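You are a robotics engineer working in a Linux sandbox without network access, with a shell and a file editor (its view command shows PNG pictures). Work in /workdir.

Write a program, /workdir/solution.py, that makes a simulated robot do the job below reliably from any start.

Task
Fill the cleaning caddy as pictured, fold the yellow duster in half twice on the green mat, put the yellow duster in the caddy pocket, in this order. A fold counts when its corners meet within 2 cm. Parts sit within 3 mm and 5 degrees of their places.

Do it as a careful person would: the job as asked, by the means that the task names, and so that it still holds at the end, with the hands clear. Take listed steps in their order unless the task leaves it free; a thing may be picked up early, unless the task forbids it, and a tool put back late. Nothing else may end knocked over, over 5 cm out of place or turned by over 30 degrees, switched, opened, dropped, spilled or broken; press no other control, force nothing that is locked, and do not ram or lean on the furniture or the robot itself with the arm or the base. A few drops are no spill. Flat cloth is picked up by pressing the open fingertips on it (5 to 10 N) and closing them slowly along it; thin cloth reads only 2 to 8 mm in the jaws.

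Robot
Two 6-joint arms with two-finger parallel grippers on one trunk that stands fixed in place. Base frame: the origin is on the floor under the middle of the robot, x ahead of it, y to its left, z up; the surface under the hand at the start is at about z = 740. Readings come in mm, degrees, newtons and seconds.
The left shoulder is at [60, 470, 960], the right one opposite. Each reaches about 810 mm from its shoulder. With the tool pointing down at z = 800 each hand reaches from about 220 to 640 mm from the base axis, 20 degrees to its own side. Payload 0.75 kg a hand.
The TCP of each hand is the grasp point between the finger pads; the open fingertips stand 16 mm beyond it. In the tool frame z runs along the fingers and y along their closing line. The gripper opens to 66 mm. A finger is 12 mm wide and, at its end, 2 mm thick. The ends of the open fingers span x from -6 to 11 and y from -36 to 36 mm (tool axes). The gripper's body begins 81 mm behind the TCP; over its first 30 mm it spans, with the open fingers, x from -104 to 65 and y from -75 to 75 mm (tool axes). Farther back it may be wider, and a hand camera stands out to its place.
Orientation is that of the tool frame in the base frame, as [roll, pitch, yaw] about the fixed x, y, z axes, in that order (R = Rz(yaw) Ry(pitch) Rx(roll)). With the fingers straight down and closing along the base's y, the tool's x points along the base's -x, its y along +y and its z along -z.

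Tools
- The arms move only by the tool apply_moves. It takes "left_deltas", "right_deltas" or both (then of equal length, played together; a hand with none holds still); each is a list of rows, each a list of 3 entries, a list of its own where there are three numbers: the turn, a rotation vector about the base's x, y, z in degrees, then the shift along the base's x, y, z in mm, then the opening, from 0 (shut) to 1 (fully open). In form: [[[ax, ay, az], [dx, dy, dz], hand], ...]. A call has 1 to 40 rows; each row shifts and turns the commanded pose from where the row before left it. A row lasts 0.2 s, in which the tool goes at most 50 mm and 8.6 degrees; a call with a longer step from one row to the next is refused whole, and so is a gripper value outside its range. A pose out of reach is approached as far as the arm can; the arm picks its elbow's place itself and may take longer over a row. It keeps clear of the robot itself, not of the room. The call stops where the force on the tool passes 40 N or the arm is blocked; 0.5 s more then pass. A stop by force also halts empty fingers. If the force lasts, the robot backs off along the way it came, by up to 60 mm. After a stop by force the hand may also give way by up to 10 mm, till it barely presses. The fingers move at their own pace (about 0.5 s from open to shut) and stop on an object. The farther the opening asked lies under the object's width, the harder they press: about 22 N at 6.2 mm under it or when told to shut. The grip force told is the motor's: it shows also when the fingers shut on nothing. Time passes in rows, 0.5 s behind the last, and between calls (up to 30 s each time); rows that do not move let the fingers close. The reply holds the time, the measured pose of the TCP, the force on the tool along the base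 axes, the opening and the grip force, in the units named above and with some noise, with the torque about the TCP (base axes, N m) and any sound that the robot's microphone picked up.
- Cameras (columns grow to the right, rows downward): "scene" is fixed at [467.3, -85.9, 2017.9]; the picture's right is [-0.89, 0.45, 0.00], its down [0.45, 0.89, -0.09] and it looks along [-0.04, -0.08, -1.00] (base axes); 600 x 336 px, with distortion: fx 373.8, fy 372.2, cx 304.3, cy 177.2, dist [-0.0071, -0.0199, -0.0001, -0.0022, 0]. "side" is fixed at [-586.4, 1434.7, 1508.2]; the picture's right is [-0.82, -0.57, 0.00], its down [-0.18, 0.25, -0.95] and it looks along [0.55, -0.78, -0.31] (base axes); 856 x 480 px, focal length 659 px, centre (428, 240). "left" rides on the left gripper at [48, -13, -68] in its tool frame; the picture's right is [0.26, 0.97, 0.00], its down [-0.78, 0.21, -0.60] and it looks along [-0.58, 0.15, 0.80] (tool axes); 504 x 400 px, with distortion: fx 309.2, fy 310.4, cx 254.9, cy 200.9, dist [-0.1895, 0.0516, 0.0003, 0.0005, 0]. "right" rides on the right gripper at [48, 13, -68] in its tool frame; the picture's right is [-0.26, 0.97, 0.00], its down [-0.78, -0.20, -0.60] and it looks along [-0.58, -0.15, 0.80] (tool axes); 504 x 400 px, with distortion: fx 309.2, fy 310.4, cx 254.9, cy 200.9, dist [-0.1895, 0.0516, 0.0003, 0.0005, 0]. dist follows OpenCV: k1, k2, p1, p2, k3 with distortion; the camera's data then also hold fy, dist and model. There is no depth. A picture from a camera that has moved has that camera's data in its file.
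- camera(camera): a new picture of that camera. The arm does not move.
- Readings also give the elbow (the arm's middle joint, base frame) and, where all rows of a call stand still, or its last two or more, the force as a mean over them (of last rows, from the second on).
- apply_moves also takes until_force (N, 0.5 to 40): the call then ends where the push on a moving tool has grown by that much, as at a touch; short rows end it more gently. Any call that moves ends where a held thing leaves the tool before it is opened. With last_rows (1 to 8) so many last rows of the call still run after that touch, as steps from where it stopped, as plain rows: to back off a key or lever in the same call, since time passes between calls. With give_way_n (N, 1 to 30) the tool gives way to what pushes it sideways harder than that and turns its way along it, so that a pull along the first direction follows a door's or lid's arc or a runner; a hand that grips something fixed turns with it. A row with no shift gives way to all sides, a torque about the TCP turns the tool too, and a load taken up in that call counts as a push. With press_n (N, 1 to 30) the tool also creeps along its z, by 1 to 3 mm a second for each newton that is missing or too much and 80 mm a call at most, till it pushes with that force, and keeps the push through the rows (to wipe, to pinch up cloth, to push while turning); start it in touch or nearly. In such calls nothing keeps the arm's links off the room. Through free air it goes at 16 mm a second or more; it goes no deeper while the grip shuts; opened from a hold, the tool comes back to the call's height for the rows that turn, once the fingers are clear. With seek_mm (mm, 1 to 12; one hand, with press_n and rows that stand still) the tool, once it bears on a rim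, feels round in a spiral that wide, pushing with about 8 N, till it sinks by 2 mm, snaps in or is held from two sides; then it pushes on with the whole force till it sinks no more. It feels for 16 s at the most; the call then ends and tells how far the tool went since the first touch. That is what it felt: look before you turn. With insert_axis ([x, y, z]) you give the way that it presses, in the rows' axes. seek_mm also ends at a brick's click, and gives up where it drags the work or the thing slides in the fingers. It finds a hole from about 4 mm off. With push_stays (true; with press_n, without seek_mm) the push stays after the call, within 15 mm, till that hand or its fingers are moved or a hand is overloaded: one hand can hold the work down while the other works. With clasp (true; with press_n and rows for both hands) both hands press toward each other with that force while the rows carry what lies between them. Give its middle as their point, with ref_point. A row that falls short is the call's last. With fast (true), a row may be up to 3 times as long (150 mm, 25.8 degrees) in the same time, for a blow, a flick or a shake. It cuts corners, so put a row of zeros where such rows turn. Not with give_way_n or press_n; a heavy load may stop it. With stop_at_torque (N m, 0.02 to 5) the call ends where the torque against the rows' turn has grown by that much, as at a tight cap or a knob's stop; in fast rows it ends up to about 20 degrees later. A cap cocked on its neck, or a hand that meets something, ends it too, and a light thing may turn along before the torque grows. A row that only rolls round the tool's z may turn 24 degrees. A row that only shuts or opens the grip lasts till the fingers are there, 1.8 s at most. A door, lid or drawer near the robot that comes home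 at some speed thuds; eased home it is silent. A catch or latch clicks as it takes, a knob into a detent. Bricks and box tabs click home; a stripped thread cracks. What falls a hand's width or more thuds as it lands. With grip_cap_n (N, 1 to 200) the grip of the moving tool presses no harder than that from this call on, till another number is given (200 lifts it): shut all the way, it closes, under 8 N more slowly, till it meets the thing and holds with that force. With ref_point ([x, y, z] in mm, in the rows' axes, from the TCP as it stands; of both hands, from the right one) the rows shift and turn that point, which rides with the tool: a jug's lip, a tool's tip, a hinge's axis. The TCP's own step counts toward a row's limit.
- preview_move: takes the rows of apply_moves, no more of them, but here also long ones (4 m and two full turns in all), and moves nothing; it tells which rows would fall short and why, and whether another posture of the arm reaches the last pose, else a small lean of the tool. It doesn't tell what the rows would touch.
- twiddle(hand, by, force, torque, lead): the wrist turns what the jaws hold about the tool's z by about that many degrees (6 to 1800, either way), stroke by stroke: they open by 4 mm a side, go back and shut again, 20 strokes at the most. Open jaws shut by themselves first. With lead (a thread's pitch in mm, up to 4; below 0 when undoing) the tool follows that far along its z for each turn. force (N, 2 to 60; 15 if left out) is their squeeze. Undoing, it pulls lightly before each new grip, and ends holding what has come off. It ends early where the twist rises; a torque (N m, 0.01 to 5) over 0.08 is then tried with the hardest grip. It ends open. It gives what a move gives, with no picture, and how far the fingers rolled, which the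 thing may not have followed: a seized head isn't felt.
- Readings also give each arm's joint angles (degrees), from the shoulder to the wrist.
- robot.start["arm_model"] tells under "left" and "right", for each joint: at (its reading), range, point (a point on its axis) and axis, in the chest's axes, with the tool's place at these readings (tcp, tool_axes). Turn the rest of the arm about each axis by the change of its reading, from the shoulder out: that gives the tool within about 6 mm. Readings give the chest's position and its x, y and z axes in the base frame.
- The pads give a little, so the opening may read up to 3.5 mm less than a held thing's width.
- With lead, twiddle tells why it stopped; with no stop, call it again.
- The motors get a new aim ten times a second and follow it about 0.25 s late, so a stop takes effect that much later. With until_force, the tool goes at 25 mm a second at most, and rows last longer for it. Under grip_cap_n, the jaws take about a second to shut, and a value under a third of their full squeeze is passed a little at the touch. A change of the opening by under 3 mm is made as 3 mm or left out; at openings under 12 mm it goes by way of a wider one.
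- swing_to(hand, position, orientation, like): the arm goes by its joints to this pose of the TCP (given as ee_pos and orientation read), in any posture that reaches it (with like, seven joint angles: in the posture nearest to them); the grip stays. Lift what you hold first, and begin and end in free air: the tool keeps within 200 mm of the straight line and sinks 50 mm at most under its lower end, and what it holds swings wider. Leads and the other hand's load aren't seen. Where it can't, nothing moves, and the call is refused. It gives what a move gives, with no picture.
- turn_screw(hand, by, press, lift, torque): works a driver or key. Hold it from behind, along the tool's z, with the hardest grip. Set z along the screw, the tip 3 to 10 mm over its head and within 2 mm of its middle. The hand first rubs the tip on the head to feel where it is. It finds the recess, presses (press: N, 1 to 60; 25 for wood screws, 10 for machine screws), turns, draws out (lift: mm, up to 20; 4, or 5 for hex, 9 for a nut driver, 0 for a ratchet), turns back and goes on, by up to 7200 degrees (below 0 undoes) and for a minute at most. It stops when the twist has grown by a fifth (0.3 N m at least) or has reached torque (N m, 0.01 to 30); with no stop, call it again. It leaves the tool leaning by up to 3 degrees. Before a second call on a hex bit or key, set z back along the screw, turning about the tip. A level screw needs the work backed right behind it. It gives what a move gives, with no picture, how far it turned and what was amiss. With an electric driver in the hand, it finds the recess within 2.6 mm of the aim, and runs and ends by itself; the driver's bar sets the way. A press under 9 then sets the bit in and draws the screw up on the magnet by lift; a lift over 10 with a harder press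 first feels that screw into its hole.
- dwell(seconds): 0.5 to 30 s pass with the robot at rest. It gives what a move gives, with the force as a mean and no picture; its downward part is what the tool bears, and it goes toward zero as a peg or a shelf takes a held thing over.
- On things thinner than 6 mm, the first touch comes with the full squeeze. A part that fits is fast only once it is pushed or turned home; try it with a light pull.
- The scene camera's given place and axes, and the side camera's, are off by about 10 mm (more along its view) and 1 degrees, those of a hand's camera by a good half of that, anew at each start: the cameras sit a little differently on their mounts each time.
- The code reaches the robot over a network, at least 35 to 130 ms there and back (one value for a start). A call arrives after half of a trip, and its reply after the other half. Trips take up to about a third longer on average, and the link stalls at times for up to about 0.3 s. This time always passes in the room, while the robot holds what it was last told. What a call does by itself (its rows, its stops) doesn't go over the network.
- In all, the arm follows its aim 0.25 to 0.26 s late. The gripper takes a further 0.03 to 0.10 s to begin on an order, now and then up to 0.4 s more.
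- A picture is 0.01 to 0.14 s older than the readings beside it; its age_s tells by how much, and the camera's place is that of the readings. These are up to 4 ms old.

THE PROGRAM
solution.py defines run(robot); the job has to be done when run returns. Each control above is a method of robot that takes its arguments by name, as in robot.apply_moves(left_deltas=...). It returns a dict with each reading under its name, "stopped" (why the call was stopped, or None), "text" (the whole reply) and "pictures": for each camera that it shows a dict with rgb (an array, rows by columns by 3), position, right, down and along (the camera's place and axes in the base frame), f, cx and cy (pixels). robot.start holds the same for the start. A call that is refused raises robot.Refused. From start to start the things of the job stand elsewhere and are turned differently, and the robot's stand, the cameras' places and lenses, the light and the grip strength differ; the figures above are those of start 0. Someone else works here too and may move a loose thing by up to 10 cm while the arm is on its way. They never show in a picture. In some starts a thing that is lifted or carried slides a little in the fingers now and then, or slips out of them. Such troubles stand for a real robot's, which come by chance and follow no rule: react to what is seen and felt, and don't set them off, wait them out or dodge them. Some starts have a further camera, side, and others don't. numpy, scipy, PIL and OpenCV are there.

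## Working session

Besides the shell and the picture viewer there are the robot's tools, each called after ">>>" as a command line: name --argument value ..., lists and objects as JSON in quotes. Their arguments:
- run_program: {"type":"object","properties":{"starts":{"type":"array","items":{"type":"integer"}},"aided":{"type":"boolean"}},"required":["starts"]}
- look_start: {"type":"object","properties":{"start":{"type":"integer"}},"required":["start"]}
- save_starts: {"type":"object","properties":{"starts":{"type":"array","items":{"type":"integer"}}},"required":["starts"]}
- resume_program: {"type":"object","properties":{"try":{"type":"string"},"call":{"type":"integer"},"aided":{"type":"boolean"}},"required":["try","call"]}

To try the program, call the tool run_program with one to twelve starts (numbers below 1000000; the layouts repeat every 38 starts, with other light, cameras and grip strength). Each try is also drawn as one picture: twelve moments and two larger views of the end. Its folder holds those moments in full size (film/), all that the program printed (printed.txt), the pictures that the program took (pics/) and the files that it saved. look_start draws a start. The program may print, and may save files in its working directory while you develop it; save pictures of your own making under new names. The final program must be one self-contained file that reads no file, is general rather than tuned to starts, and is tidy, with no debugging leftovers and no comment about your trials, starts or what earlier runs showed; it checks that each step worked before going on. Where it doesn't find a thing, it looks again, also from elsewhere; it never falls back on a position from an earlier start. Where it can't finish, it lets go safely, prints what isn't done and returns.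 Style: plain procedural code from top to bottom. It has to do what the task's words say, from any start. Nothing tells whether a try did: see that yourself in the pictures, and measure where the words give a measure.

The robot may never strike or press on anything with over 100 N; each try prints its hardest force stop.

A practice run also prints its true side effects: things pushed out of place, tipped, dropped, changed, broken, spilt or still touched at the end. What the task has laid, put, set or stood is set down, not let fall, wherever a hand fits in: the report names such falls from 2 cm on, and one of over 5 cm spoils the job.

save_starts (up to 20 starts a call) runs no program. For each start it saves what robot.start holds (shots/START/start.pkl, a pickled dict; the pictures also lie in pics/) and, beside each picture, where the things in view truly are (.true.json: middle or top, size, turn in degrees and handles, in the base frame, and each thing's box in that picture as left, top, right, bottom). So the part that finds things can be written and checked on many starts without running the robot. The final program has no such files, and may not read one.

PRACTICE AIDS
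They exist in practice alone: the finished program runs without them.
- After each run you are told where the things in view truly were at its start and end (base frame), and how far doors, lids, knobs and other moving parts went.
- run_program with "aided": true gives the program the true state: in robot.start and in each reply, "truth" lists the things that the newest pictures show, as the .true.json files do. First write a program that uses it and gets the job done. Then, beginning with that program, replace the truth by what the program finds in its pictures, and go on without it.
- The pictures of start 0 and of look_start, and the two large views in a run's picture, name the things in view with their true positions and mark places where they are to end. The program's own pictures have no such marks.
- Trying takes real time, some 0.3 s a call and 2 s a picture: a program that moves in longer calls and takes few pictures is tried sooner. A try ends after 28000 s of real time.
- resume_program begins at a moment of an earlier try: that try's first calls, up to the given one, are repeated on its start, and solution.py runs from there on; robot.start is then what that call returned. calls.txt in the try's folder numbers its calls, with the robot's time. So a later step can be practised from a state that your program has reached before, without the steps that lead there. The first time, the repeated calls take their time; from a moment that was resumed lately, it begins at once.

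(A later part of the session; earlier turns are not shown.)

>>> run_program --starts '[25,63,101,139,6,44,82,120,24,62,100,138]' --aided true

```text
start 25: the program ran to its end; ended at 96 s after 35 calls; force stops 0; side effects: none; picture: runs/020_start25/film.png
truly, at the start (base frame, mm): cleaning caddy middle [457.0, -351.0, 753.0], turned -86.0 degrees; contact spray can middle [427.0, 279.0, 792.0], turned 131.0 degrees; key polish bottle middle [557.0, 435.0, 788.0], turned 116.0 degrees; swab tube middle [473.0, 352.0, 782.0], turned -149.0 degrees; key brush middle [659.0, 313.0, 786.0], turned -10.0 degrees; head cleaner bottle middle [732.0, 371.0, 775.0], turned -66.0 degrees; fader grease pot middle [599.0, 293.0, 763.0], turned -95.0 degrees; dust blower middle [498.0, 279.0, 794.0], turned -48.0 degrees; cleaning cassette box middle [350.0, 383.0, 773.0], turned -75.0 degrees; screen wipes pack middle [316.0, 279.0, 770.0], turned -15.0 degrees; yellow duster middle [448.0, -10.0, 743.0], its own corners [[298.0, 131.0, 743.0], [306.0, -150.0, 744.0], [590.0, -146.0, 743.0], [581.0, 135.0, 743.0]], 100% lying open; green mat top [460.0, 15.0, 742.0], turned -90.0 degrees; caddy pocket top [384.0, -356.0, 746.0], turned -86.0 degrees; orange patch lead middle [455.0, 562.0, 742.0]; purple patch lead middle [545.0, 562.0, 742.0]; caddy leaflet middle [744.0, 15.0, 873.0], turned -90.0 degrees
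truly, at the end (base frame, mm): cleaning caddy middle [457.0, -351.0, 753.0], turned -86.0 degrees; contact spray can middle [427.0, 279.0, 792.0], turned 131.0 degrees; key polish bottle middle [557.0, 435.0, 788.0], turned 116.0 degrees; swab tube middle [473.0, 352.0, 782.0], turned -149.0 degrees; key brush middle [659.0, 313.0, 786.0], turned -10.0 degrees; head cleaner bottle middle [732.0, 371.0, 775.0], turned -66.0 degrees; fader grease pot middle [599.0, 293.0, 763.0], turned -95.0 degrees; dust blower middle [498.0, 279.0, 794.0], turned -48.0 degrees; cleaning cassette box middle [350.0, 383.0, 773.0], turned -75.0 degrees; screen wipes pack middle [316.0, 279.0, 770.0], turned -15.0 degrees; yellow duster middle [436.0, -13.0, 746.0], its own corners [[494.0, 128.0, 743.0], [518.0, -121.0, 743.0], [511.0, -133.0, 744.0], [492.0, 125.0, 745.0]], 49% lying open; green mat top [460.0, 15.0, 742.0], turned -90.0 degrees; caddy pocket top [384.0, -356.0, 746.0], turned -86.0 degrees; yellow patch lead middle [365.0, 637.0, 742.0]; caddy leaflet middle [744.0, 15.0, 873.0], turned -90.0 degrees; yellow patch plug middle [343.0, 734.0, 745.0], turned -177.0 degrees
Traceback (most recent call last):
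  File "solution.py", line 1809, in run
    experiment(bot)
    ~~~~~~~~~~^^^^^
  File "solution.py", line 1965, in experiment
    pinch(bot, {'right': pose_at(plan[0])}, gap, force=force)
                                 ~~~~^^^
TypeError: 'NoneType' object is not subscriptable

start 63: the program ran to its end; ended at 91 s after 31 calls; force stops 0; side effects: none; picture: runs/020_start63/film.png
truly, at the start (base frame, mm): cleaning caddy middle [457.0, -351.0, 753.0], turned -86.0 degrees; contact spray can middle [427.0, 279.0, 792.0], turned 131.0 degrees; key polish bottle middle [557.0, 435.0, 788.0], turned 116.0 degrees; swab tube middle [473.0, 352.0, 782.0], turned -149.0 degrees; key brush middle [659.0, 313.0, 786.0], turned -10.0 degrees; head cleaner bottle middle [732.0, 371.0, 775.0], turned -66.0 degrees; fader grease pot middle [599.0, 292.0, 763.0], turned -95.0 degrees; dust blower middle [498.0, 278.0, 794.0], turned -48.0 degrees; cleaning cassette box middle [350.0, 383.0, 773.0], turned -75.0 degrees; screen wipes pack middle [316.0, 279.0, 770.0], turned -15.0 degrees; yellow duster middle [448.0, -10.0, 743.0], its own corners [[298.0, 131.0, 743.0], [306.0, -150.0, 744.0], [590.0, -146.0, 743.0], [581.0, 135.0, 743.0]], 100% lying open; green mat top [460.0, 15.0, 742.0], turned -90.0 degrees; caddy pocket top [384.0, -356.0, 746.0], turned -86.0 degrees; caddy leaflet middle [744.0, 15.0, 873.0], turned -90.0 degrees
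truly, at the end (base frame, mm): cleaning caddy middle [457.0, -351.0, 753.0], turned -86.0 degrees; contact spray can middle [427.0, 279.0, 792.0], turned 131.0 degrees; key polish bottle middle [557.0, 435.0, 788.0], turned 116.0 degrees; swab tube middle [473.0, 352.0, 782.0], turned -149.0 degrees; key brush middle [659.0, 313.0, 786.0], turned -10.0 degrees; head cleaner bottle middle [732.0, 371.0, 775.0], turned -66.0 degrees; fader grease pot middle [599.0, 292.0, 763.0], turned -95.0 degrees; dust blower middle [498.0, 278.0, 794.0], turned -48.0 degrees; cleaning cassette box middle [350.0, 383.0, 773.0], turned -75.0 degrees; screen wipes pack middle [316.0, 279.0, 770.0], turned -15.0 degrees; yellow duster middle [421.0, -19.0, 744.0], its own corners [[482.0, 127.0, 743.0], [490.0, -152.0, 743.0], [498.0, -154.0, 744.0], [481.0, 125.0, 745.0]], 53% lying open; green mat top [460.0, 15.0, 742.0], turned -90.0 degrees; caddy pocket top [384.0, -356.0, 746.0], turned -86.0 degrees; yellow patch lead middle [365.0, 637.0, 742.0]; orange patch plug middle [433.0, 659.0, 745.0], turned -177.0 degrees; orange patch lead middle [455.0, 562.0, 742.0]
^^^^^^^^^^^^^^^^^^^^^^^^^^^^^^^^^^^^^^^^^^^^^^^^^^^^^^^^^^^^^^^^^^^
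  File "solution.py", line 259, in follow
    play(bot, {hand: aims_for(hand, bot[hand], paths[hand]) for hand in paths}, grips)
    ~~~~^^^^^^^^^^^^^^^^^^^^^^^^^^^^^^^^^^^^^^^^^^^^^^^^^^^^^^^^^^^^^^^^^^^^^^^^^^^^^^
  File "solution.py", line 254, in play
    raise Trouble(reason)
<run_path>.Trouble: an arm fell short of its goal

start 101: the program ran to its end; ended at 82 s after 31 calls; force stops 0; side effects: none; picture: runs/020_start101/film.png
truly, at the start (base frame, mm): cleaning caddy middle [457.0, -351.0, 753.0], turned -86.0 degrees; contact spray can middle [427.0, 279.0, 792.0], turned 131.0 degrees; key polish bottle middle [557.0, 435.0, 788.0], turned 116.0 degrees; swab tube middle [473.0, 352.0, 782.0], turned -149.0 degrees; key brush middle [659.0, 313.0, 786.0], turned -10.0 degrees; head cleaner bottle middle [732.0, 371.0, 775.0], turned -66.0 degrees; fader grease pot middle [599.0, 292.0, 763.0], turned -95.0 degrees; dust blower middle [498.0, 278.0, 794.0], turned -48.0 degrees; cleaning cassette box middle [350.0, 383.0, 773.0], turned -75.0 degrees; screen wipes pack middle [316.0, 279.0, 770.0], turned -15.0 degrees; yellow duster middle [448.0, -10.0, 743.0], its own corners [[298.0, 131.0, 743.0], [306.0, -150.0, 744.0], [590.0, -146.0, 743.0], [581.0, 135.0, 743.0]], 100% lying open; green mat top [460.0, 15.0, 742.0], turned -90.0 degrees; caddy pocket top [384.0, -356.0, 746.0], turned -86.0 degrees; orange patch lead middle [455.0, 562.0, 742.0]; purple patch lead middle [545.0, 562.0, 742.0]; caddy leaflet middle [744.0, 15.0, 873.0], turned -90.0 degrees
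truly, at the end (base frame, mm): cleaning caddy middle [457.0, -351.0, 753.0], turned -86.0 degrees; contact spray can middle [427.0, 279.0, 792.0], turned 131.0 degrees; key polish bottle middle [557.0, 435.0, 788.0], turned 116.0 degrees; swab tube middle [473.0, 352.0, 782.0], turned -149.0 degrees; key brush middle [659.0, 313.0, 786.0], turned -10.0 degrees; head cleaner bottle middle [732.0, 371.0, 775.0], turned -66.0 degrees; fader grease pot middle [599.0, 292.0, 763.0], turned -95.0 degrees; dust blower middle [498.0, 278.0, 794.0], turned -48.0 degrees; cleaning cassette box middle [350.0, 383.0, 773.0], turned -75.0 degrees; screen wipes pack middle [316.0, 279.0, 770.0], turned -15.0 degrees; yellow duster middle [421.0, -18.0, 744.0], its own corners [[480.0, 130.0, 743.0], [492.0, -150.0, 743.0], [496.0, -153.0, 745.0], [480.0, 126.0, 745.0]], 54% lying open; green mat top [460.0, 15.0, 742.0], turned -90.0 degrees; caddy pocket top [384.0, -356.0, 746.0], turned -86.0 degrees; yellow patch lead middle [365.0, 637.0, 742.0]; orange patch lead middle [455.0, 562.0, 742.0]; orange patch plug middle [477.0, 659.0, 745.0], turned -176.0 degrees
^^^^^^^^^^^^^^^^^^^^^^^^^^^^^^^^^^^^^^^^^^^^^^^^^^^^^^^^^^^^^^^^^^^
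  File "solution.py", line 259, in follow
    play(bot, {hand: aims_for(hand, bot[hand], paths[hand]) for hand in paths}, grips)
    ~~~~^^^^^^^^^^^^^^^^^^^^^^^^^^^^^^^^^^^^^^^^^^^^^^^^^^^^^^^^^^^^^^^^^^^^^^^^^^^^^^
  File "solution.py", line 254, in play
    raise Trouble(reason)
<run_path>.Trouble: an arm fell short of its goal

start 139: the program ran to its end; ended at 81 s after 29 calls; force stops 0; side effects: none; picture: runs/020_start139/film.png
truly, at the start (base frame, mm): cleaning caddy middle [457.0, -351.0, 753.0], turned -86.0 degrees; contact spray can middle [427.0, 279.0, 792.0], turned 131.0 degrees; key polish bottle middle [557.0, 435.0, 788.0], turned 116.0 degrees; swab tube middle [473.0, 352.0, 782.0], turned -149.0 degrees; key brush middle [659.0, 313.0, 786.0], turned -10.0 degrees; head cleaner bottle middle [732.0, 371.0, 775.0], turned -66.0 degrees; fader grease pot middle [599.0, 292.0, 763.0], turned -95.0 degrees; dust blower middle [498.0, 278.0, 794.0], turned -48.0 degrees; cleaning cassette box middle [350.0, 383.0, 773.0], turned -75.0 degrees; screen wipes pack middle [316.0, 279.0, 770.0], turned -15.0 degrees; yellow duster middle [448.0, -10.0, 743.0], its own corners [[298.0, 131.0, 743.0], [306.0, -150.0, 744.0], [590.0, -146.0, 743.0], [581.0, 135.0, 743.0]], 100% lying open; green mat top [460.0, 15.0, 742.0], turned -90.0 degrees; caddy pocket top [384.0, -356.0, 746.0], turned -86.0 degrees; yellow patch plug middle [343.0, 734.0, 745.0], turned -177.0 degrees; yellow patch plug middle [387.0, 734.0, 745.0], turned -176.0 degrees; yellow patch lead middle [365.0, 637.0, 742.0]
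truly, at the end (base frame, mm): cleaning caddy middle [457.0, -351.0, 753.0], turned -86.0 degrees; contact spray can middle [427.0, 279.0, 792.0], turned 131.0 degrees; key polish bottle middle [557.0, 435.0, 788.0], turned 116.0 degrees; swab tube middle [473.0, 352.0, 782.0], turned -149.0 degrees; key brush middle [659.0, 313.0, 786.0], turned -10.0 degrees; head cleaner bottle middle [732.0, 371.0, 775.0], turned -66.0 degrees; fader grease pot middle [599.0, 292.0, 763.0], turned -95.0 degrees; dust blower middle [498.0, 278.0, 794.0], turned -48.0 degrees; cleaning cassette box middle [350.0, 383.0, 773.0], turned -75.0 degrees; screen wipes pack middle [316.0, 279.0, 770.0], turned -15.0 degrees; yellow duster middle [422.0, -16.0, 744.0], its own corners [[482.0, 131.0, 743.0], [494.0, -148.0, 743.0], [497.0, -152.0, 744.0], [482.0, 127.0, 745.0]], 54% lying open; green mat top [460.0, 15.0, 742.0], turned -90.0 degrees; caddy pocket top [384.0, -356.0, 746.0], turned -86.0 degrees; yellow patch lead middle [365.0, 637.0, 742.0]; yellow patch plug middle [343.0, 734.0, 745.0], turned -177.0 degrees; yellow patch plug middle [387.0, 734.0, 745.0], turned -176.0 degrees
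^^^^^^^^^^^^^^^^^^^^^^^^^^^^^^^^^^^^^^^^^^^^^^^^^^^^^^^^^^^^^^^^^^^
  File "solution.py", line 259, in follow
    play(bot, {hand: aims_for(hand, bot[hand], paths[hand]) for hand in paths}, grips)
    ~~~~^^^^^^^^^^^^^^^^^^^^^^^^^^^^^^^^^^^^^^^^^^^^^^^^^^^^^^^^^^^^^^^^^^^^^^^^^^^^^^
  File "solution.py", line 254, in play
    raise Trouble(reason)
<run_path>.Trouble: an arm fell short of its goal

start 6: the program ran to its end; ended at 64 s after 22 calls; force stops 0; side effects: none; picture: runs/020_start6/film.png
truly, at the start (base frame, mm): cleaning caddy middle [464.0, -347.0, 753.0], turned -80.0 degrees; contact spray can middle [631.0, 370.0, 792.0], turned 12.0 degrees; key polish bottle middle [752.0, 305.0, 788.0], turned -61.0 degrees; swab tube middle [378.0, 331.0, 782.0], turned -53.0 degrees; key brush middle [497.0, 314.0, 786.0], turned -1.0 degrees; head cleaner bottle middle [391.0, 260.0, 775.0], turned -114.0 degrees; fader grease pot middle [303.0, 300.0, 763.0], turned 80.0 degrees; dust blower middle [585.0, 444.0, 794.0], turned -179.0 degrees; cleaning cassette box middle [437.0, 412.0, 773.0], turned -73.0 degrees; screen wipes pack middle [563.0, 325.0, 770.0], turned 84.0 degrees; yellow duster middle [449.0, 23.0, 743.0], its own corners [[302.0, 168.0, 743.0], [304.0, -113.0, 744.0], [587.0, -116.0, 743.0], [586.0, 165.0, 743.0]], 100% lying open; green mat top [460.0, 15.0, 742.0], turned -90.0 degrees; caddy pocket top [392.0, -359.0, 746.0], turned -80.0 degrees; yellow patch plug middle [343.0, 734.0, 745.0], turned -177.0 degrees; yellow patch plug middle [387.0, 734.0, 745.0], turned -176.0 degrees; yellow patch lead middle [365.0, 637.0, 742.0]
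truly, at the end (base frame, mm): cleaning caddy middle [464.0, -347.0, 753.0], turned -80.0 degrees; contact spray can middle [631.0, 370.0, 792.0], turned 12.0 degrees; key polish bottle middle [752.0, 305.0, 788.0], turned -61.0 degrees; swab tube middle [378.0, 331.0, 782.0], turned -53.0 degrees; key brush middle [497.0, 314.0, 786.0], turned -1.0 degrees; head cleaner bottle middle [391.0, 260.0, 775.0], turned -114.0 degrees; fader grease pot middle [303.0, 300.0, 763.0], turned 80.0 degrees; dust blower middle [585.0, 444.0, 794.0], turned -179.0 degrees; cleaning cassette box middle [437.0, 412.0, 773.0], turned -73.0 degrees; screen wipes pack middle [563.0, 325.0, 770.0], turned 84.0 degrees; yellow duster middle [426.0, 24.0, 744.0], its own corners [[493.0, 169.0, 743.0], [492.0, -113.0, 743.0], [495.0, -115.0, 744.0], [491.0, 166.0, 745.0]], 53% lying open; green mat top [460.0, 15.0, 742.0], turned -90.0 degrees; caddy pocket top [392.0, -359.0, 746.0], turned -80.0 degrees; yellow patch lead middle [365.0, 637.0, 742.0]; yellow patch plug middle [343.0, 734.0, 745.0], turned -177.0 degrees; yellow patch plug middle [387.0, 734.0, 745.0], turned -176.0 degrees
^^^^^^^^^^^^^^^^^^^^^^^^^^^^^^^^^^^^^^^^^^^^^^^^^^^^^^^^^^^^^^^^^^^
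  File "solution.py", line 259, in follow
    play(bot, {hand: aims_for(hand, bot[hand], paths[hand]) for hand in paths}, grips)
    ~~~~^^^^^^^^^^^^^^^^^^^^^^^^^^^^^^^^^^^^^^^^^^^^^^^^^^^^^^^^^^^^^^^^^^^^^^^^^^^^^^
  File "solution.py", line 254, in play
    raise Trouble(reason)
<run_path>.Trouble: an arm fell short of its goal

start 44: the program ran to its end; ended at 88 s after 28 calls; force stops 0; side effects: none; picture: runs/020_start44/film.png
truly, at the start (base frame, mm): cleaning caddy middle [464.0, -347.0, 753.0], turned -80.0 degrees; contact spray can middle [631.0, 370.0, 792.0], turned 12.0 degrees; key polish bottle middle [752.0, 305.0, 788.0], turned -61.0 degrees; swab tube middle [378.0, 331.0, 782.0], turned -53.0 degrees; key brush middle [497.0, 314.0, 786.0], turned -1.0 degrees; head cleaner bottle middle [391.0, 260.0, 775.0], turned -114.0 degrees; fader grease pot middle [303.0, 300.0, 763.0], turned 80.0 degrees; dust blower middle [585.0, 444.0, 794.0], turned -179.0 degrees; cleaning cassette box middle [437.0, 412.0, 773.0], turned -73.0 degrees; screen wipes pack middle [563.0, 325.0, 770.0], turned 84.0 degrees; yellow duster middle [449.0, 23.0, 743.0], its own corners [[302.0, 168.0, 743.0], [304.0, -113.0, 744.0], [587.0, -116.0, 743.0], [586.0, 165.0, 743.0]], 100% lying open; green mat top [460.0, 15.0, 742.0], turned -90.0 degrees; caddy pocket top [392.0, -359.0, 746.0], turned -80.0 degrees
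truly, at the end (base frame, mm): cleaning caddy middle [464.0, -347.0, 753.0], turned -80.0 degrees; contact spray can middle [631.0, 370.0, 792.0], turned 12.0 degrees; key polish bottle middle [752.0, 305.0, 788.0], turned -61.0 degrees; swab tube middle [378.0, 331.0, 782.0], turned -53.0 degrees; key brush middle [497.0, 314.0, 786.0], turned -1.0 degrees; head cleaner bottle middle [391.0, 260.0, 775.0], turned -114.0 degrees; fader grease pot middle [303.0, 300.0, 763.0], turned 80.0 degrees; dust blower middle [585.0, 444.0, 794.0], turned -179.0 degrees; cleaning cassette box middle [437.0, 412.0, 773.0], turned -73.0 degrees; screen wipes pack middle [563.0, 325.0, 770.0], turned 84.0 degrees; yellow duster middle [428.0, 17.0, 744.0], its own corners [[492.0, 163.0, 743.0], [496.0, -116.0, 743.0], [499.0, -120.0, 744.0], [491.0, 159.0, 745.0]], 53% lying open; green mat top [460.0, 15.0, 742.0], turned -90.0 degrees; caddy pocket top [392.0, -359.0, 746.0], turned -80.0 degrees; yellow patch lead middle [365.0, 637.0, 742.0]; yellow patch plug middle [343.0, 734.0, 745.0], turned -177.0 degrees; yellow patch plug middle [387.0, 734.0, 745.0], turned -176.0 degrees
^^^^^^^^^^^^^^^^^^^^^^^^^^^^^^^^^^^^^^^^^^^^^^^^^^^^^^^^^^^^^^^^^^^
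  File "solution.py", line 259, in follow
    play(bot, {hand: aims_for(hand, bot[hand], paths[hand]) for hand in paths}, grips)
    ~~~~^^^^^^^^^^^^^^^^^^^^^^^^^^^^^^^^^^^^^^^^^^^^^^^^^^^^^^^^^^^^^^^^^^^^^^^^^^^^^^
  File "solution.py", line 254, in play
    raise Trouble(reason)
<run_path>.Trouble: an arm fell short of its goal

start 82: the program ran to its end; ended at 93 s after 31 calls; force stops 0; side effects: none; picture: runs/020_start82/film.png
truly, at the start (base frame, mm): cleaning caddy middle [464.0, -347.0, 753.0], turned -80.0 degrees; contact spray can middle [631.0, 370.0, 792.0], turned 12.0 degrees; key polish bottle middle [752.0, 305.0, 788.0], turned -61.0 degrees; swab tube middle [378.0, 331.0, 782.0], turned -53.0 degrees; key brush middle [497.0, 314.0, 786.0], turned -1.0 degrees; head cleaner bottle middle [391.0, 260.0, 775.0], turned -114.0 degrees; fader grease pot middle [303.0, 299.0, 763.0], turned 80.0 degrees; dust blower middle [585.0, 443.0, 794.0], turned -179.0 degrees; cleaning cassette box middle [438.0, 412.0, 773.0], turned -73.0 degrees; screen wipes pack middle [563.0, 325.0, 770.0], turned 84.0 degrees; yellow duster middle [449.0, 23.0, 743.0], its own corners [[302.0, 168.0, 743.0], [304.0, -113.0, 744.0], [587.0, -116.0, 743.0], [586.0, 164.0, 743.0]], 100% lying open; green mat top [460.0, 15.0, 742.0], turned -90.0 degrees; caddy pocket top [392.0, -360.0, 746.0], turned -80.0 degrees; caddy leaflet middle [744.0, 15.0, 873.0], turned -90.0 degrees
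truly, at the end (base frame, mm): cleaning caddy middle [464.0, -347.0, 753.0], turned -80.0 degrees; contact spray can middle [631.0, 370.0, 792.0], turned 12.0 degrees; key polish bottle middle [752.0, 305.0, 788.0], turned -61.0 degrees; swab tube middle [378.0, 331.0, 782.0], turned -53.0 degrees; key brush middle [497.0, 314.0, 786.0], turned -1.0 degrees; head cleaner bottle middle [391.0, 260.0, 775.0], turned -114.0 degrees; fader grease pot middle [303.0, 299.0, 763.0], turned 80.0 degrees; dust blower middle [585.0, 443.0, 794.0], turned -179.0 degrees; cleaning cassette box middle [438.0, 412.0, 773.0], turned -73.0 degrees; screen wipes pack middle [563.0, 325.0, 770.0], turned 84.0 degrees; yellow duster middle [426.0, 16.0, 744.0], its own corners [[488.0, 162.0, 743.0], [495.0, -118.0, 743.0], [497.0, -122.0, 744.0], [489.0, 158.0, 745.0]], 53% lying open; green mat top [460.0, 15.0, 742.0], turned -90.0 degrees; caddy pocket top [392.0, -360.0, 746.0], turned -80.0 degrees; yellow patch lead middle [365.0, 637.0, 742.0]; yellow patch plug middle [343.0, 734.0, 745.0], turned -177.0 degrees; yellow patch plug middle [387.0, 734.0, 745.0], turned -176.0 degrees
^^^^^^^^^^^^^^^^^^^^^^^^^^^^^^^^^^^^^^^^^^^^^^^^^^^^^^^^^^^^^^^^^^^
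  File "solution.py", line 259, in follow
    play(bot, {hand: aims_for(hand, bot[hand], paths[hand]) for hand in paths}, grips)
    ~~~~^^^^^^^^^^^^^^^^^^^^^^^^^^^^^^^^^^^^^^^^^^^^^^^^^^^^^^^^^^^^^^^^^^^^^^^^^^^^^^
  File "solution.py", line 254, in play
    raise Trouble(reason)
<run_path>.Trouble: an arm fell short of its goal

start 120: the program ran to its end; ended at 86 s after 29 calls; force stops 0; side effects: none; picture: runs/020_start120/film.png
truly, at the start (base frame, mm): cleaning caddy middle [464.0, -347.0, 753.0], turned -80.0 degrees; contact spray can middle [631.0, 370.0, 792.0], turned 12.0 degrees; key polish bottle middle [752.0, 305.0, 788.0], turned -61.0 degrees; swab tube middle [378.0, 331.0, 782.0], turned -53.0 degrees; key brush middle [497.0, 314.0, 786.0], turned -1.0 degrees; head cleaner bottle middle [391.0, 260.0, 775.0], turned -114.0 degrees; fader grease pot middle [303.0, 299.0, 763.0], turned 80.0 degrees; dust blower middle [585.0, 443.0, 794.0], turned -179.0 degrees; cleaning cassette box middle [438.0, 412.0, 773.0], turned -73.0 degrees; screen wipes pack middle [563.0, 325.0, 770.0], turned 84.0 degrees; yellow duster middle [449.0, 23.0, 743.0], its own corners [[302.0, 168.0, 743.0], [304.0, -113.0, 744.0], [587.0, -116.0, 743.0], [586.0, 164.0, 743.0]], 100% lying open; green mat top [460.0, 15.0, 742.0], turned -90.0 degrees; caddy pocket top [392.0, -360.0, 746.0], turned -80.0 degrees; yellow patch plug middle [343.0, 734.0, 745.0], turned -177.0 degrees; yellow patch plug middle [387.0, 734.0, 745.0], turned -176.0 degrees; yellow patch lead middle [365.0, 637.0, 742.0]
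truly, at the end (base frame, mm): cleaning caddy middle [464.0, -347.0, 753.0], turned -80.0 degrees; contact spray can middle [631.0, 370.0, 792.0], turned 12.0 degrees; key polish bottle middle [752.0, 305.0, 788.0], turned -61.0 degrees; swab tube middle [378.0, 331.0, 782.0], turned -53.0 degrees; key brush middle [497.0, 314.0, 786.0], turned -1.0 degrees; head cleaner bottle middle [391.0, 260.0, 775.0], turned -114.0 degrees; fader grease pot middle [303.0, 299.0, 763.0], turned 80.0 degrees; dust blower middle [585.0, 443.0, 794.0], turned -179.0 degrees; cleaning cassette box middle [438.0, 412.0, 773.0], turned -73.0 degrees; screen wipes pack middle [563.0, 325.0, 770.0], turned 84.0 degrees; yellow duster middle [426.0, 16.0, 744.0], its own corners [[491.0, 162.0, 743.0], [493.0, -117.0, 743.0], [498.0, -121.0, 744.0], [491.0, 158.0, 745.0]], 53% lying open; green mat top [460.0, 15.0, 742.0], turned -90.0 degrees; caddy pocket top [392.0, -360.0, 746.0], turned -80.0 degrees; yellow patch lead middle [365.0, 637.0, 742.0]; yellow patch plug middle [343.0, 734.0, 745.0], turned -177.0 degrees; yellow patch plug middle [387.0, 734.0, 745.0], turned -176.0 degrees
^^^^^^^^^^^^^^^^^^^^^^^^^^^^^^^^^^^^^^^^^^^^^^^^^^^^^^^^^^^^^^^^^^^
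  File "solution.py", line 259, in follow
    play(bot, {hand: aims_for(hand, bot[hand], paths[hand]) for hand in paths}, grips)
    ~~~~^^^^^^^^^^^^^^^^^^^^^^^^^^^^^^^^^^^^^^^^^^^^^^^^^^^^^^^^^^^^^^^^^^^^^^^^^^^^^^
  File "solution.py", line 254, in play
    raise Trouble(reason)
<run_path>.Trouble: an arm fell short of its goal

start 24: the program ran to its end; ended at 131 s after 48 calls; force stops 0; side effects: none; picture: runs/020_start24/film.png
truly, at the start (base frame, mm): cleaning caddy middle [533.0, -518.0, 753.0], turned -92.0 degrees; contact spray can middle [695.0, 291.0, 792.0], turned 4.0 degrees; key polish bottle middle [628.0, 195.0, 788.0], turned 156.0 degrees; swab tube middle [468.0, 201.0, 782.0], turned -130.0 degrees; key brush middle [349.0, 369.0, 786.0], turned -141.0 degrees; head cleaner bottle middle [567.0, 247.0, 775.0], turned 18.0 degrees; fader grease pot middle [524.0, 349.0, 763.0], turned 174.0 degrees; dust blower middle [386.0, 174.0, 794.0], turned 65.0 degrees; cleaning cassette box middle [334.0, 254.0, 773.0], turned -90.0 degrees; screen wipes pack middle [310.0, 158.0, 770.0], turned 12.0 degrees; yellow duster middle [457.0, -100.0, 743.0], its own corners [[298.0, 31.0, 743.0], [324.0, -249.0, 744.0], [607.0, -227.0, 743.0], [581.0, 53.0, 743.0]], 100% lying open; green mat top [460.0, -85.0, 742.0], turned -90.0 degrees; caddy pocket top [460.0, -515.0, 746.0], turned -92.0 degrees; yellow patch plug middle [343.0, 634.0, 745.0], turned -177.0 degrees; yellow patch plug middle [387.0, 634.0, 745.0], turned -176.0 degrees; modular synth middle [490.0, 805.0, 772.0], turned -90.0 degrees
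truly, at the end (base frame, mm): cleaning caddy middle [533.0, -518.0, 753.0], turned -92.0 degrees; contact spray can middle [695.0, 291.0, 792.0], turned 4.0 degrees; key polish bottle middle [628.0, 195.0, 788.0], turned 156.0 degrees; swab tube middle [468.0, 201.0, 782.0], turned -130.0 degrees; key brush middle [349.0, 369.0, 786.0], turned -141.0 degrees; head cleaner bottle middle [567.0, 247.0, 775.0], turned 18.0 degrees; fader grease pot middle [524.0, 349.0, 763.0], turned 174.0 degrees; dust blower middle [386.0, 174.0, 794.0], turned 65.0 degrees; cleaning cassette box middle [334.0, 254.0, 773.0], turned -90.0 degrees; screen wipes pack middle [310.0, 158.0, 770.0], turned 12.0 degrees; yellow duster middle [430.0, -93.0, 746.0], its own corners [[489.0, 56.0, 743.0], [507.0, -216.0, 743.0], [511.0, -222.0, 745.0], [443.0, 43.0, 745.0]], 51% lying open; green mat top [460.0, -85.0, 742.0], turned -90.0 degrees; caddy pocket top [460.0, -515.0, 746.0], turned -92.0 degrees; yellow patch plug middle [343.0, 634.0, 745.0], turned -177.0 degrees; caddy leaflet middle [743.0, -65.0, 873.0], turned -88.0 degrees; yellow patch plug middle [387.0, 634.0, 745.0], turned -176.0 degrees

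start 62: the program ran to its end; ended at 140 s after 52 calls; force stops 0; side effects: none; picture: runs/020_start62/film.png
truly, at the start (base frame, mm): cleaning caddy middle [533.0, -518.0, 753.0], turned -92.0 degrees; contact spray can middle [695.0, 291.0, 792.0], turned 4.0 degrees; key polish bottle middle [628.0, 195.0, 788.0], turned 156.0 degrees; swab tube middle [468.0, 201.0, 782.0], turned -130.0 degrees; key brush middle [349.0, 369.0, 786.0], turned -141.0 degrees; head cleaner bottle middle [567.0, 247.0, 775.0], turned 18.0 degrees; fader grease pot middle [524.0, 349.0, 763.0], turned 174.0 degrees; dust blower middle [386.0, 174.0, 794.0], turned 65.0 degrees; cleaning cassette box middle [334.0, 254.0, 773.0], turned -90.0 degrees; screen wipes pack middle [310.0, 158.0, 770.0], turned 12.0 degrees; yellow duster middle [457.0, -100.0, 743.0], its own corners [[298.0, 31.0, 743.0], [324.0, -249.0, 744.0], [607.0, -227.0, 743.0], [581.0, 53.0, 743.0]], 100% lying open; green mat top [460.0, -85.0, 742.0], turned -90.0 degrees; caddy pocket top [460.0, -515.0, 746.0], turned -92.0 degrees; caddy leaflet middle [743.0, -65.0, 873.0], turned -88.0 degrees
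truly, at the end (base frame, mm): cleaning caddy middle [533.0, -518.0, 753.0], turned -92.0 degrees; contact spray can middle [695.0, 291.0, 792.0], turned 4.0 degrees; key polish bottle middle [628.0, 195.0, 788.0], turned 156.0 degrees; swab tube middle [468.0, 201.0, 782.0], turned -130.0 degrees; key brush middle [349.0, 369.0, 786.0], turned -141.0 degrees; head cleaner bottle middle [567.0, 247.0, 775.0], turned 18.0 degrees; fader grease pot middle [524.0, 349.0, 763.0], turned 174.0 degrees; dust blower middle [386.0, 174.0, 794.0], turned 65.0 degrees; cleaning cassette box middle [334.0, 254.0, 773.0], turned -90.0 degrees; screen wipes pack middle [310.0, 158.0, 770.0], turned 12.0 degrees; yellow duster middle [420.0, -102.0, 744.0], its own corners [[473.0, 46.0, 743.0], [495.0, -232.0, 743.0], [502.0, -232.0, 744.0], [472.0, 45.0, 745.0]], 53% lying open; green mat top [460.0, -85.0, 742.0], turned -90.0 degrees; caddy pocket top [460.0, -515.0, 746.0], turned -92.0 degrees; yellow patch plug middle [343.0, 634.0, 745.0], turned -177.0 degrees; yellow patch plug middle [387.0, 634.0, 745.0], turned -176.0 degrees; yellow patch lead middle [365.0, 537.0, 742.0]

start 100: the program ran to its end; ended at 82 s after 28 calls; force stops 0; side effects: none; picture: runs/020_start100/film.png
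truly, at the start (base frame, mm): cleaning caddy middle [533.0, -518.0, 753.0], turned -92.0 degrees; contact spray can middle [695.0, 291.0, 792.0], turned 4.0 degrees; key polish bottle middle [628.0, 195.0, 788.0], turned 156.0 degrees; swab tube middle [468.0, 201.0, 782.0], turned -130.0 degrees; key brush middle [349.0, 369.0, 786.0], turned -141.0 degrees; head cleaner bottle middle [567.0, 247.0, 775.0], turned 18.0 degrees; fader grease pot middle [524.0, 349.0, 763.0], turned 174.0 degrees; dust blower middle [386.0, 174.0, 794.0], turned 65.0 degrees; cleaning cassette box middle [334.0, 254.0, 773.0], turned -90.0 degrees; screen wipes pack middle [310.0, 158.0, 770.0], turned 12.0 degrees; yellow duster middle [457.0, -100.0, 743.0], its own corners [[298.0, 31.0, 743.0], [324.0, -249.0, 744.0], [607.0, -227.0, 743.0], [581.0, 53.0, 743.0]], 100% lying open; green mat top [460.0, -85.0, 742.0], turned -90.0 degrees; caddy pocket top [460.0, -515.0, 746.0], turned -92.0 degrees
truly, at the end (base frame, mm): cleaning caddy middle [533.0, -518.0, 753.0], turned -92.0 degrees; contact spray can middle [695.0, 291.0, 792.0], turned 4.0 degrees; key polish bottle middle [628.0, 195.0, 788.0], turned 156.0 degrees; swab tube middle [468.0, 201.0, 782.0], turned -130.0 degrees; key brush middle [349.0, 369.0, 786.0], turned -141.0 degrees; head cleaner bottle middle [567.0, 247.0, 775.0], turned 18.0 degrees; fader grease pot middle [524.0, 349.0, 763.0], turned 174.0 degrees; dust blower middle [386.0, 174.0, 794.0], turned 65.0 degrees; cleaning cassette box middle [334.0, 254.0, 773.0], turned -90.0 degrees; screen wipes pack middle [310.0, 158.0, 770.0], turned 12.0 degrees; yellow duster middle [420.0, -100.0, 744.0], its own corners [[472.0, 50.0, 743.0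], [499.0, -228.0, 743.0], [505.0, -229.0, 744.0], [469.0, 48.0, 745.0]], 53% lying open; green mat top [460.0, -85.0, 742.0], turned -90.0 degrees; caddy pocket top [460.0, -515.0, 746.0], turned -92.0 degrees; yellow patch plug middle [343.0, 634.0, 745.0], turned -177.0 degrees; yellow patch plug middle [387.0, 634.0, 745.0], turned -176.0 degrees; yellow patch lead middle [365.0, 537.0, 742.0]
^^^^^^^^^^^^^^^^^^^^^^^^^^^^^^^^^^^^^^^^^^^^^^^^^^^^^^^^^^^^^^^^^^^
  File "solution.py", line 259, in follow
    play(bot, {hand: aims_for(hand, bot[hand], paths[hand]) for hand in paths}, grips)
    ~~~~^^^^^^^^^^^^^^^^^^^^^^^^^^^^^^^^^^^^^^^^^^^^^^^^^^^^^^^^^^^^^^^^^^^^^^^^^^^^^^
  File "solution.py", line 254, in play
    raise Trouble(reason)
<run_path>.Trouble: an arm fell short of its goal

start 138: the program ran to its end; ended at 95 s after 32 calls; force stops 0; side effects: none; picture: runs/020_start138/film.png
truly, at the start (base frame, mm): cleaning caddy middle [533.0, -518.0, 753.0], turned -92.0 degrees; contact spray can middle [695.0, 291.0, 792.0], turned 4.0 degrees; key polish bottle middle [628.0, 195.0, 788.0], turned 156.0 degrees; swab tube middle [468.0, 201.0, 782.0], turned -130.0 degrees; key brush middle [349.0, 369.0, 786.0], turned -141.0 degrees; head cleaner bottle middle [567.0, 247.0, 775.0], turned 18.0 degrees; fader grease pot middle [524.0, 349.0, 763.0], turned 174.0 degrees; dust blower middle [386.0, 174.0, 794.0], turned 65.0 degrees; cleaning cassette box middle [334.0, 254.0, 773.0], turned -90.0 degrees; screen wipes pack middle [310.0, 158.0, 770.0], turned 12.0 degrees; yellow duster middle [457.0, -100.0, 743.0], its own corners [[298.0, 31.0, 743.0], [324.0, -249.0, 744.0], [607.0, -227.0, 743.0], [581.0, 53.0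, 743.0]], 100% lying open; green mat top [460.0, -85.0, 742.0], turned -90.0 degrees; caddy pocket top [460.0, -515.0, 746.0], turned -92.0 degrees; caddy leaflet middle [743.0, -65.0, 873.0], turned -88.0 degrees
truly, at the end (base frame, mm): cleaning caddy middle [533.0, -518.0, 753.0], turned -92.0 degrees; contact spray can middle [695.0, 291.0, 792.0], turned 4.0 degrees; key polish bottle middle [628.0, 195.0, 788.0], turned 156.0 degrees; swab tube middle [468.0, 201.0, 782.0], turned -130.0 degrees; key brush middle [349.0, 369.0, 786.0], turned -141.0 degrees; head cleaner bottle middle [567.0, 247.0, 775.0], turned 18.0 degrees; fader grease pot middle [524.0, 349.0, 763.0], turned 174.0 degrees; dust blower middle [386.0, 174.0, 794.0], turned 65.0 degrees; cleaning cassette box middle [334.0, 254.0, 773.0], turned -90.0 degrees; screen wipes pack middle [310.0, 158.0, 770.0], turned 12.0 degrees; yellow duster middle [422.0, -103.0, 744.0], its own corners [[474.0, 47.0, 743.0], [501.0, -231.0, 743.0], [505.0, -234.0, 744.0], [472.0, 43.0, 745.0]], 53% lying open; green mat top [460.0, -85.0, 742.0], turned -90.0 degrees; caddy pocket top [460.0, -515.0, 746.0], turned -92.0 degrees; yellow patch plug middle [343.0, 634.0, 745.0], turned -177.0 degrees; yellow patch lead middle [365.0, 537.0, 742.0]; orange patch plug middle [433.0, 559.0, 745.0], turned -177.0 degrees
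^^^^^^^^^^^^^^^^^^^^^^^^^^^^^^^^^^^^^^^^^^^^^^^^^^^^^^^^^^^^^^^^^^^
  File "solution.py", line 259, in follow
    play(bot, {hand: aims_for(hand, bot[hand], paths[hand]) for hand in paths}, grips)
    ~~~~^^^^^^^^^^^^^^^^^^^^^^^^^^^^^^^^^^^^^^^^^^^^^^^^^^^^^^^^^^^^^^^^^^^^^^^^^^^^^^
  File "solution.py", line 254, in play
    raise Trouble(reason)
<run_path>.Trouble: an arm fell short of its goal
```

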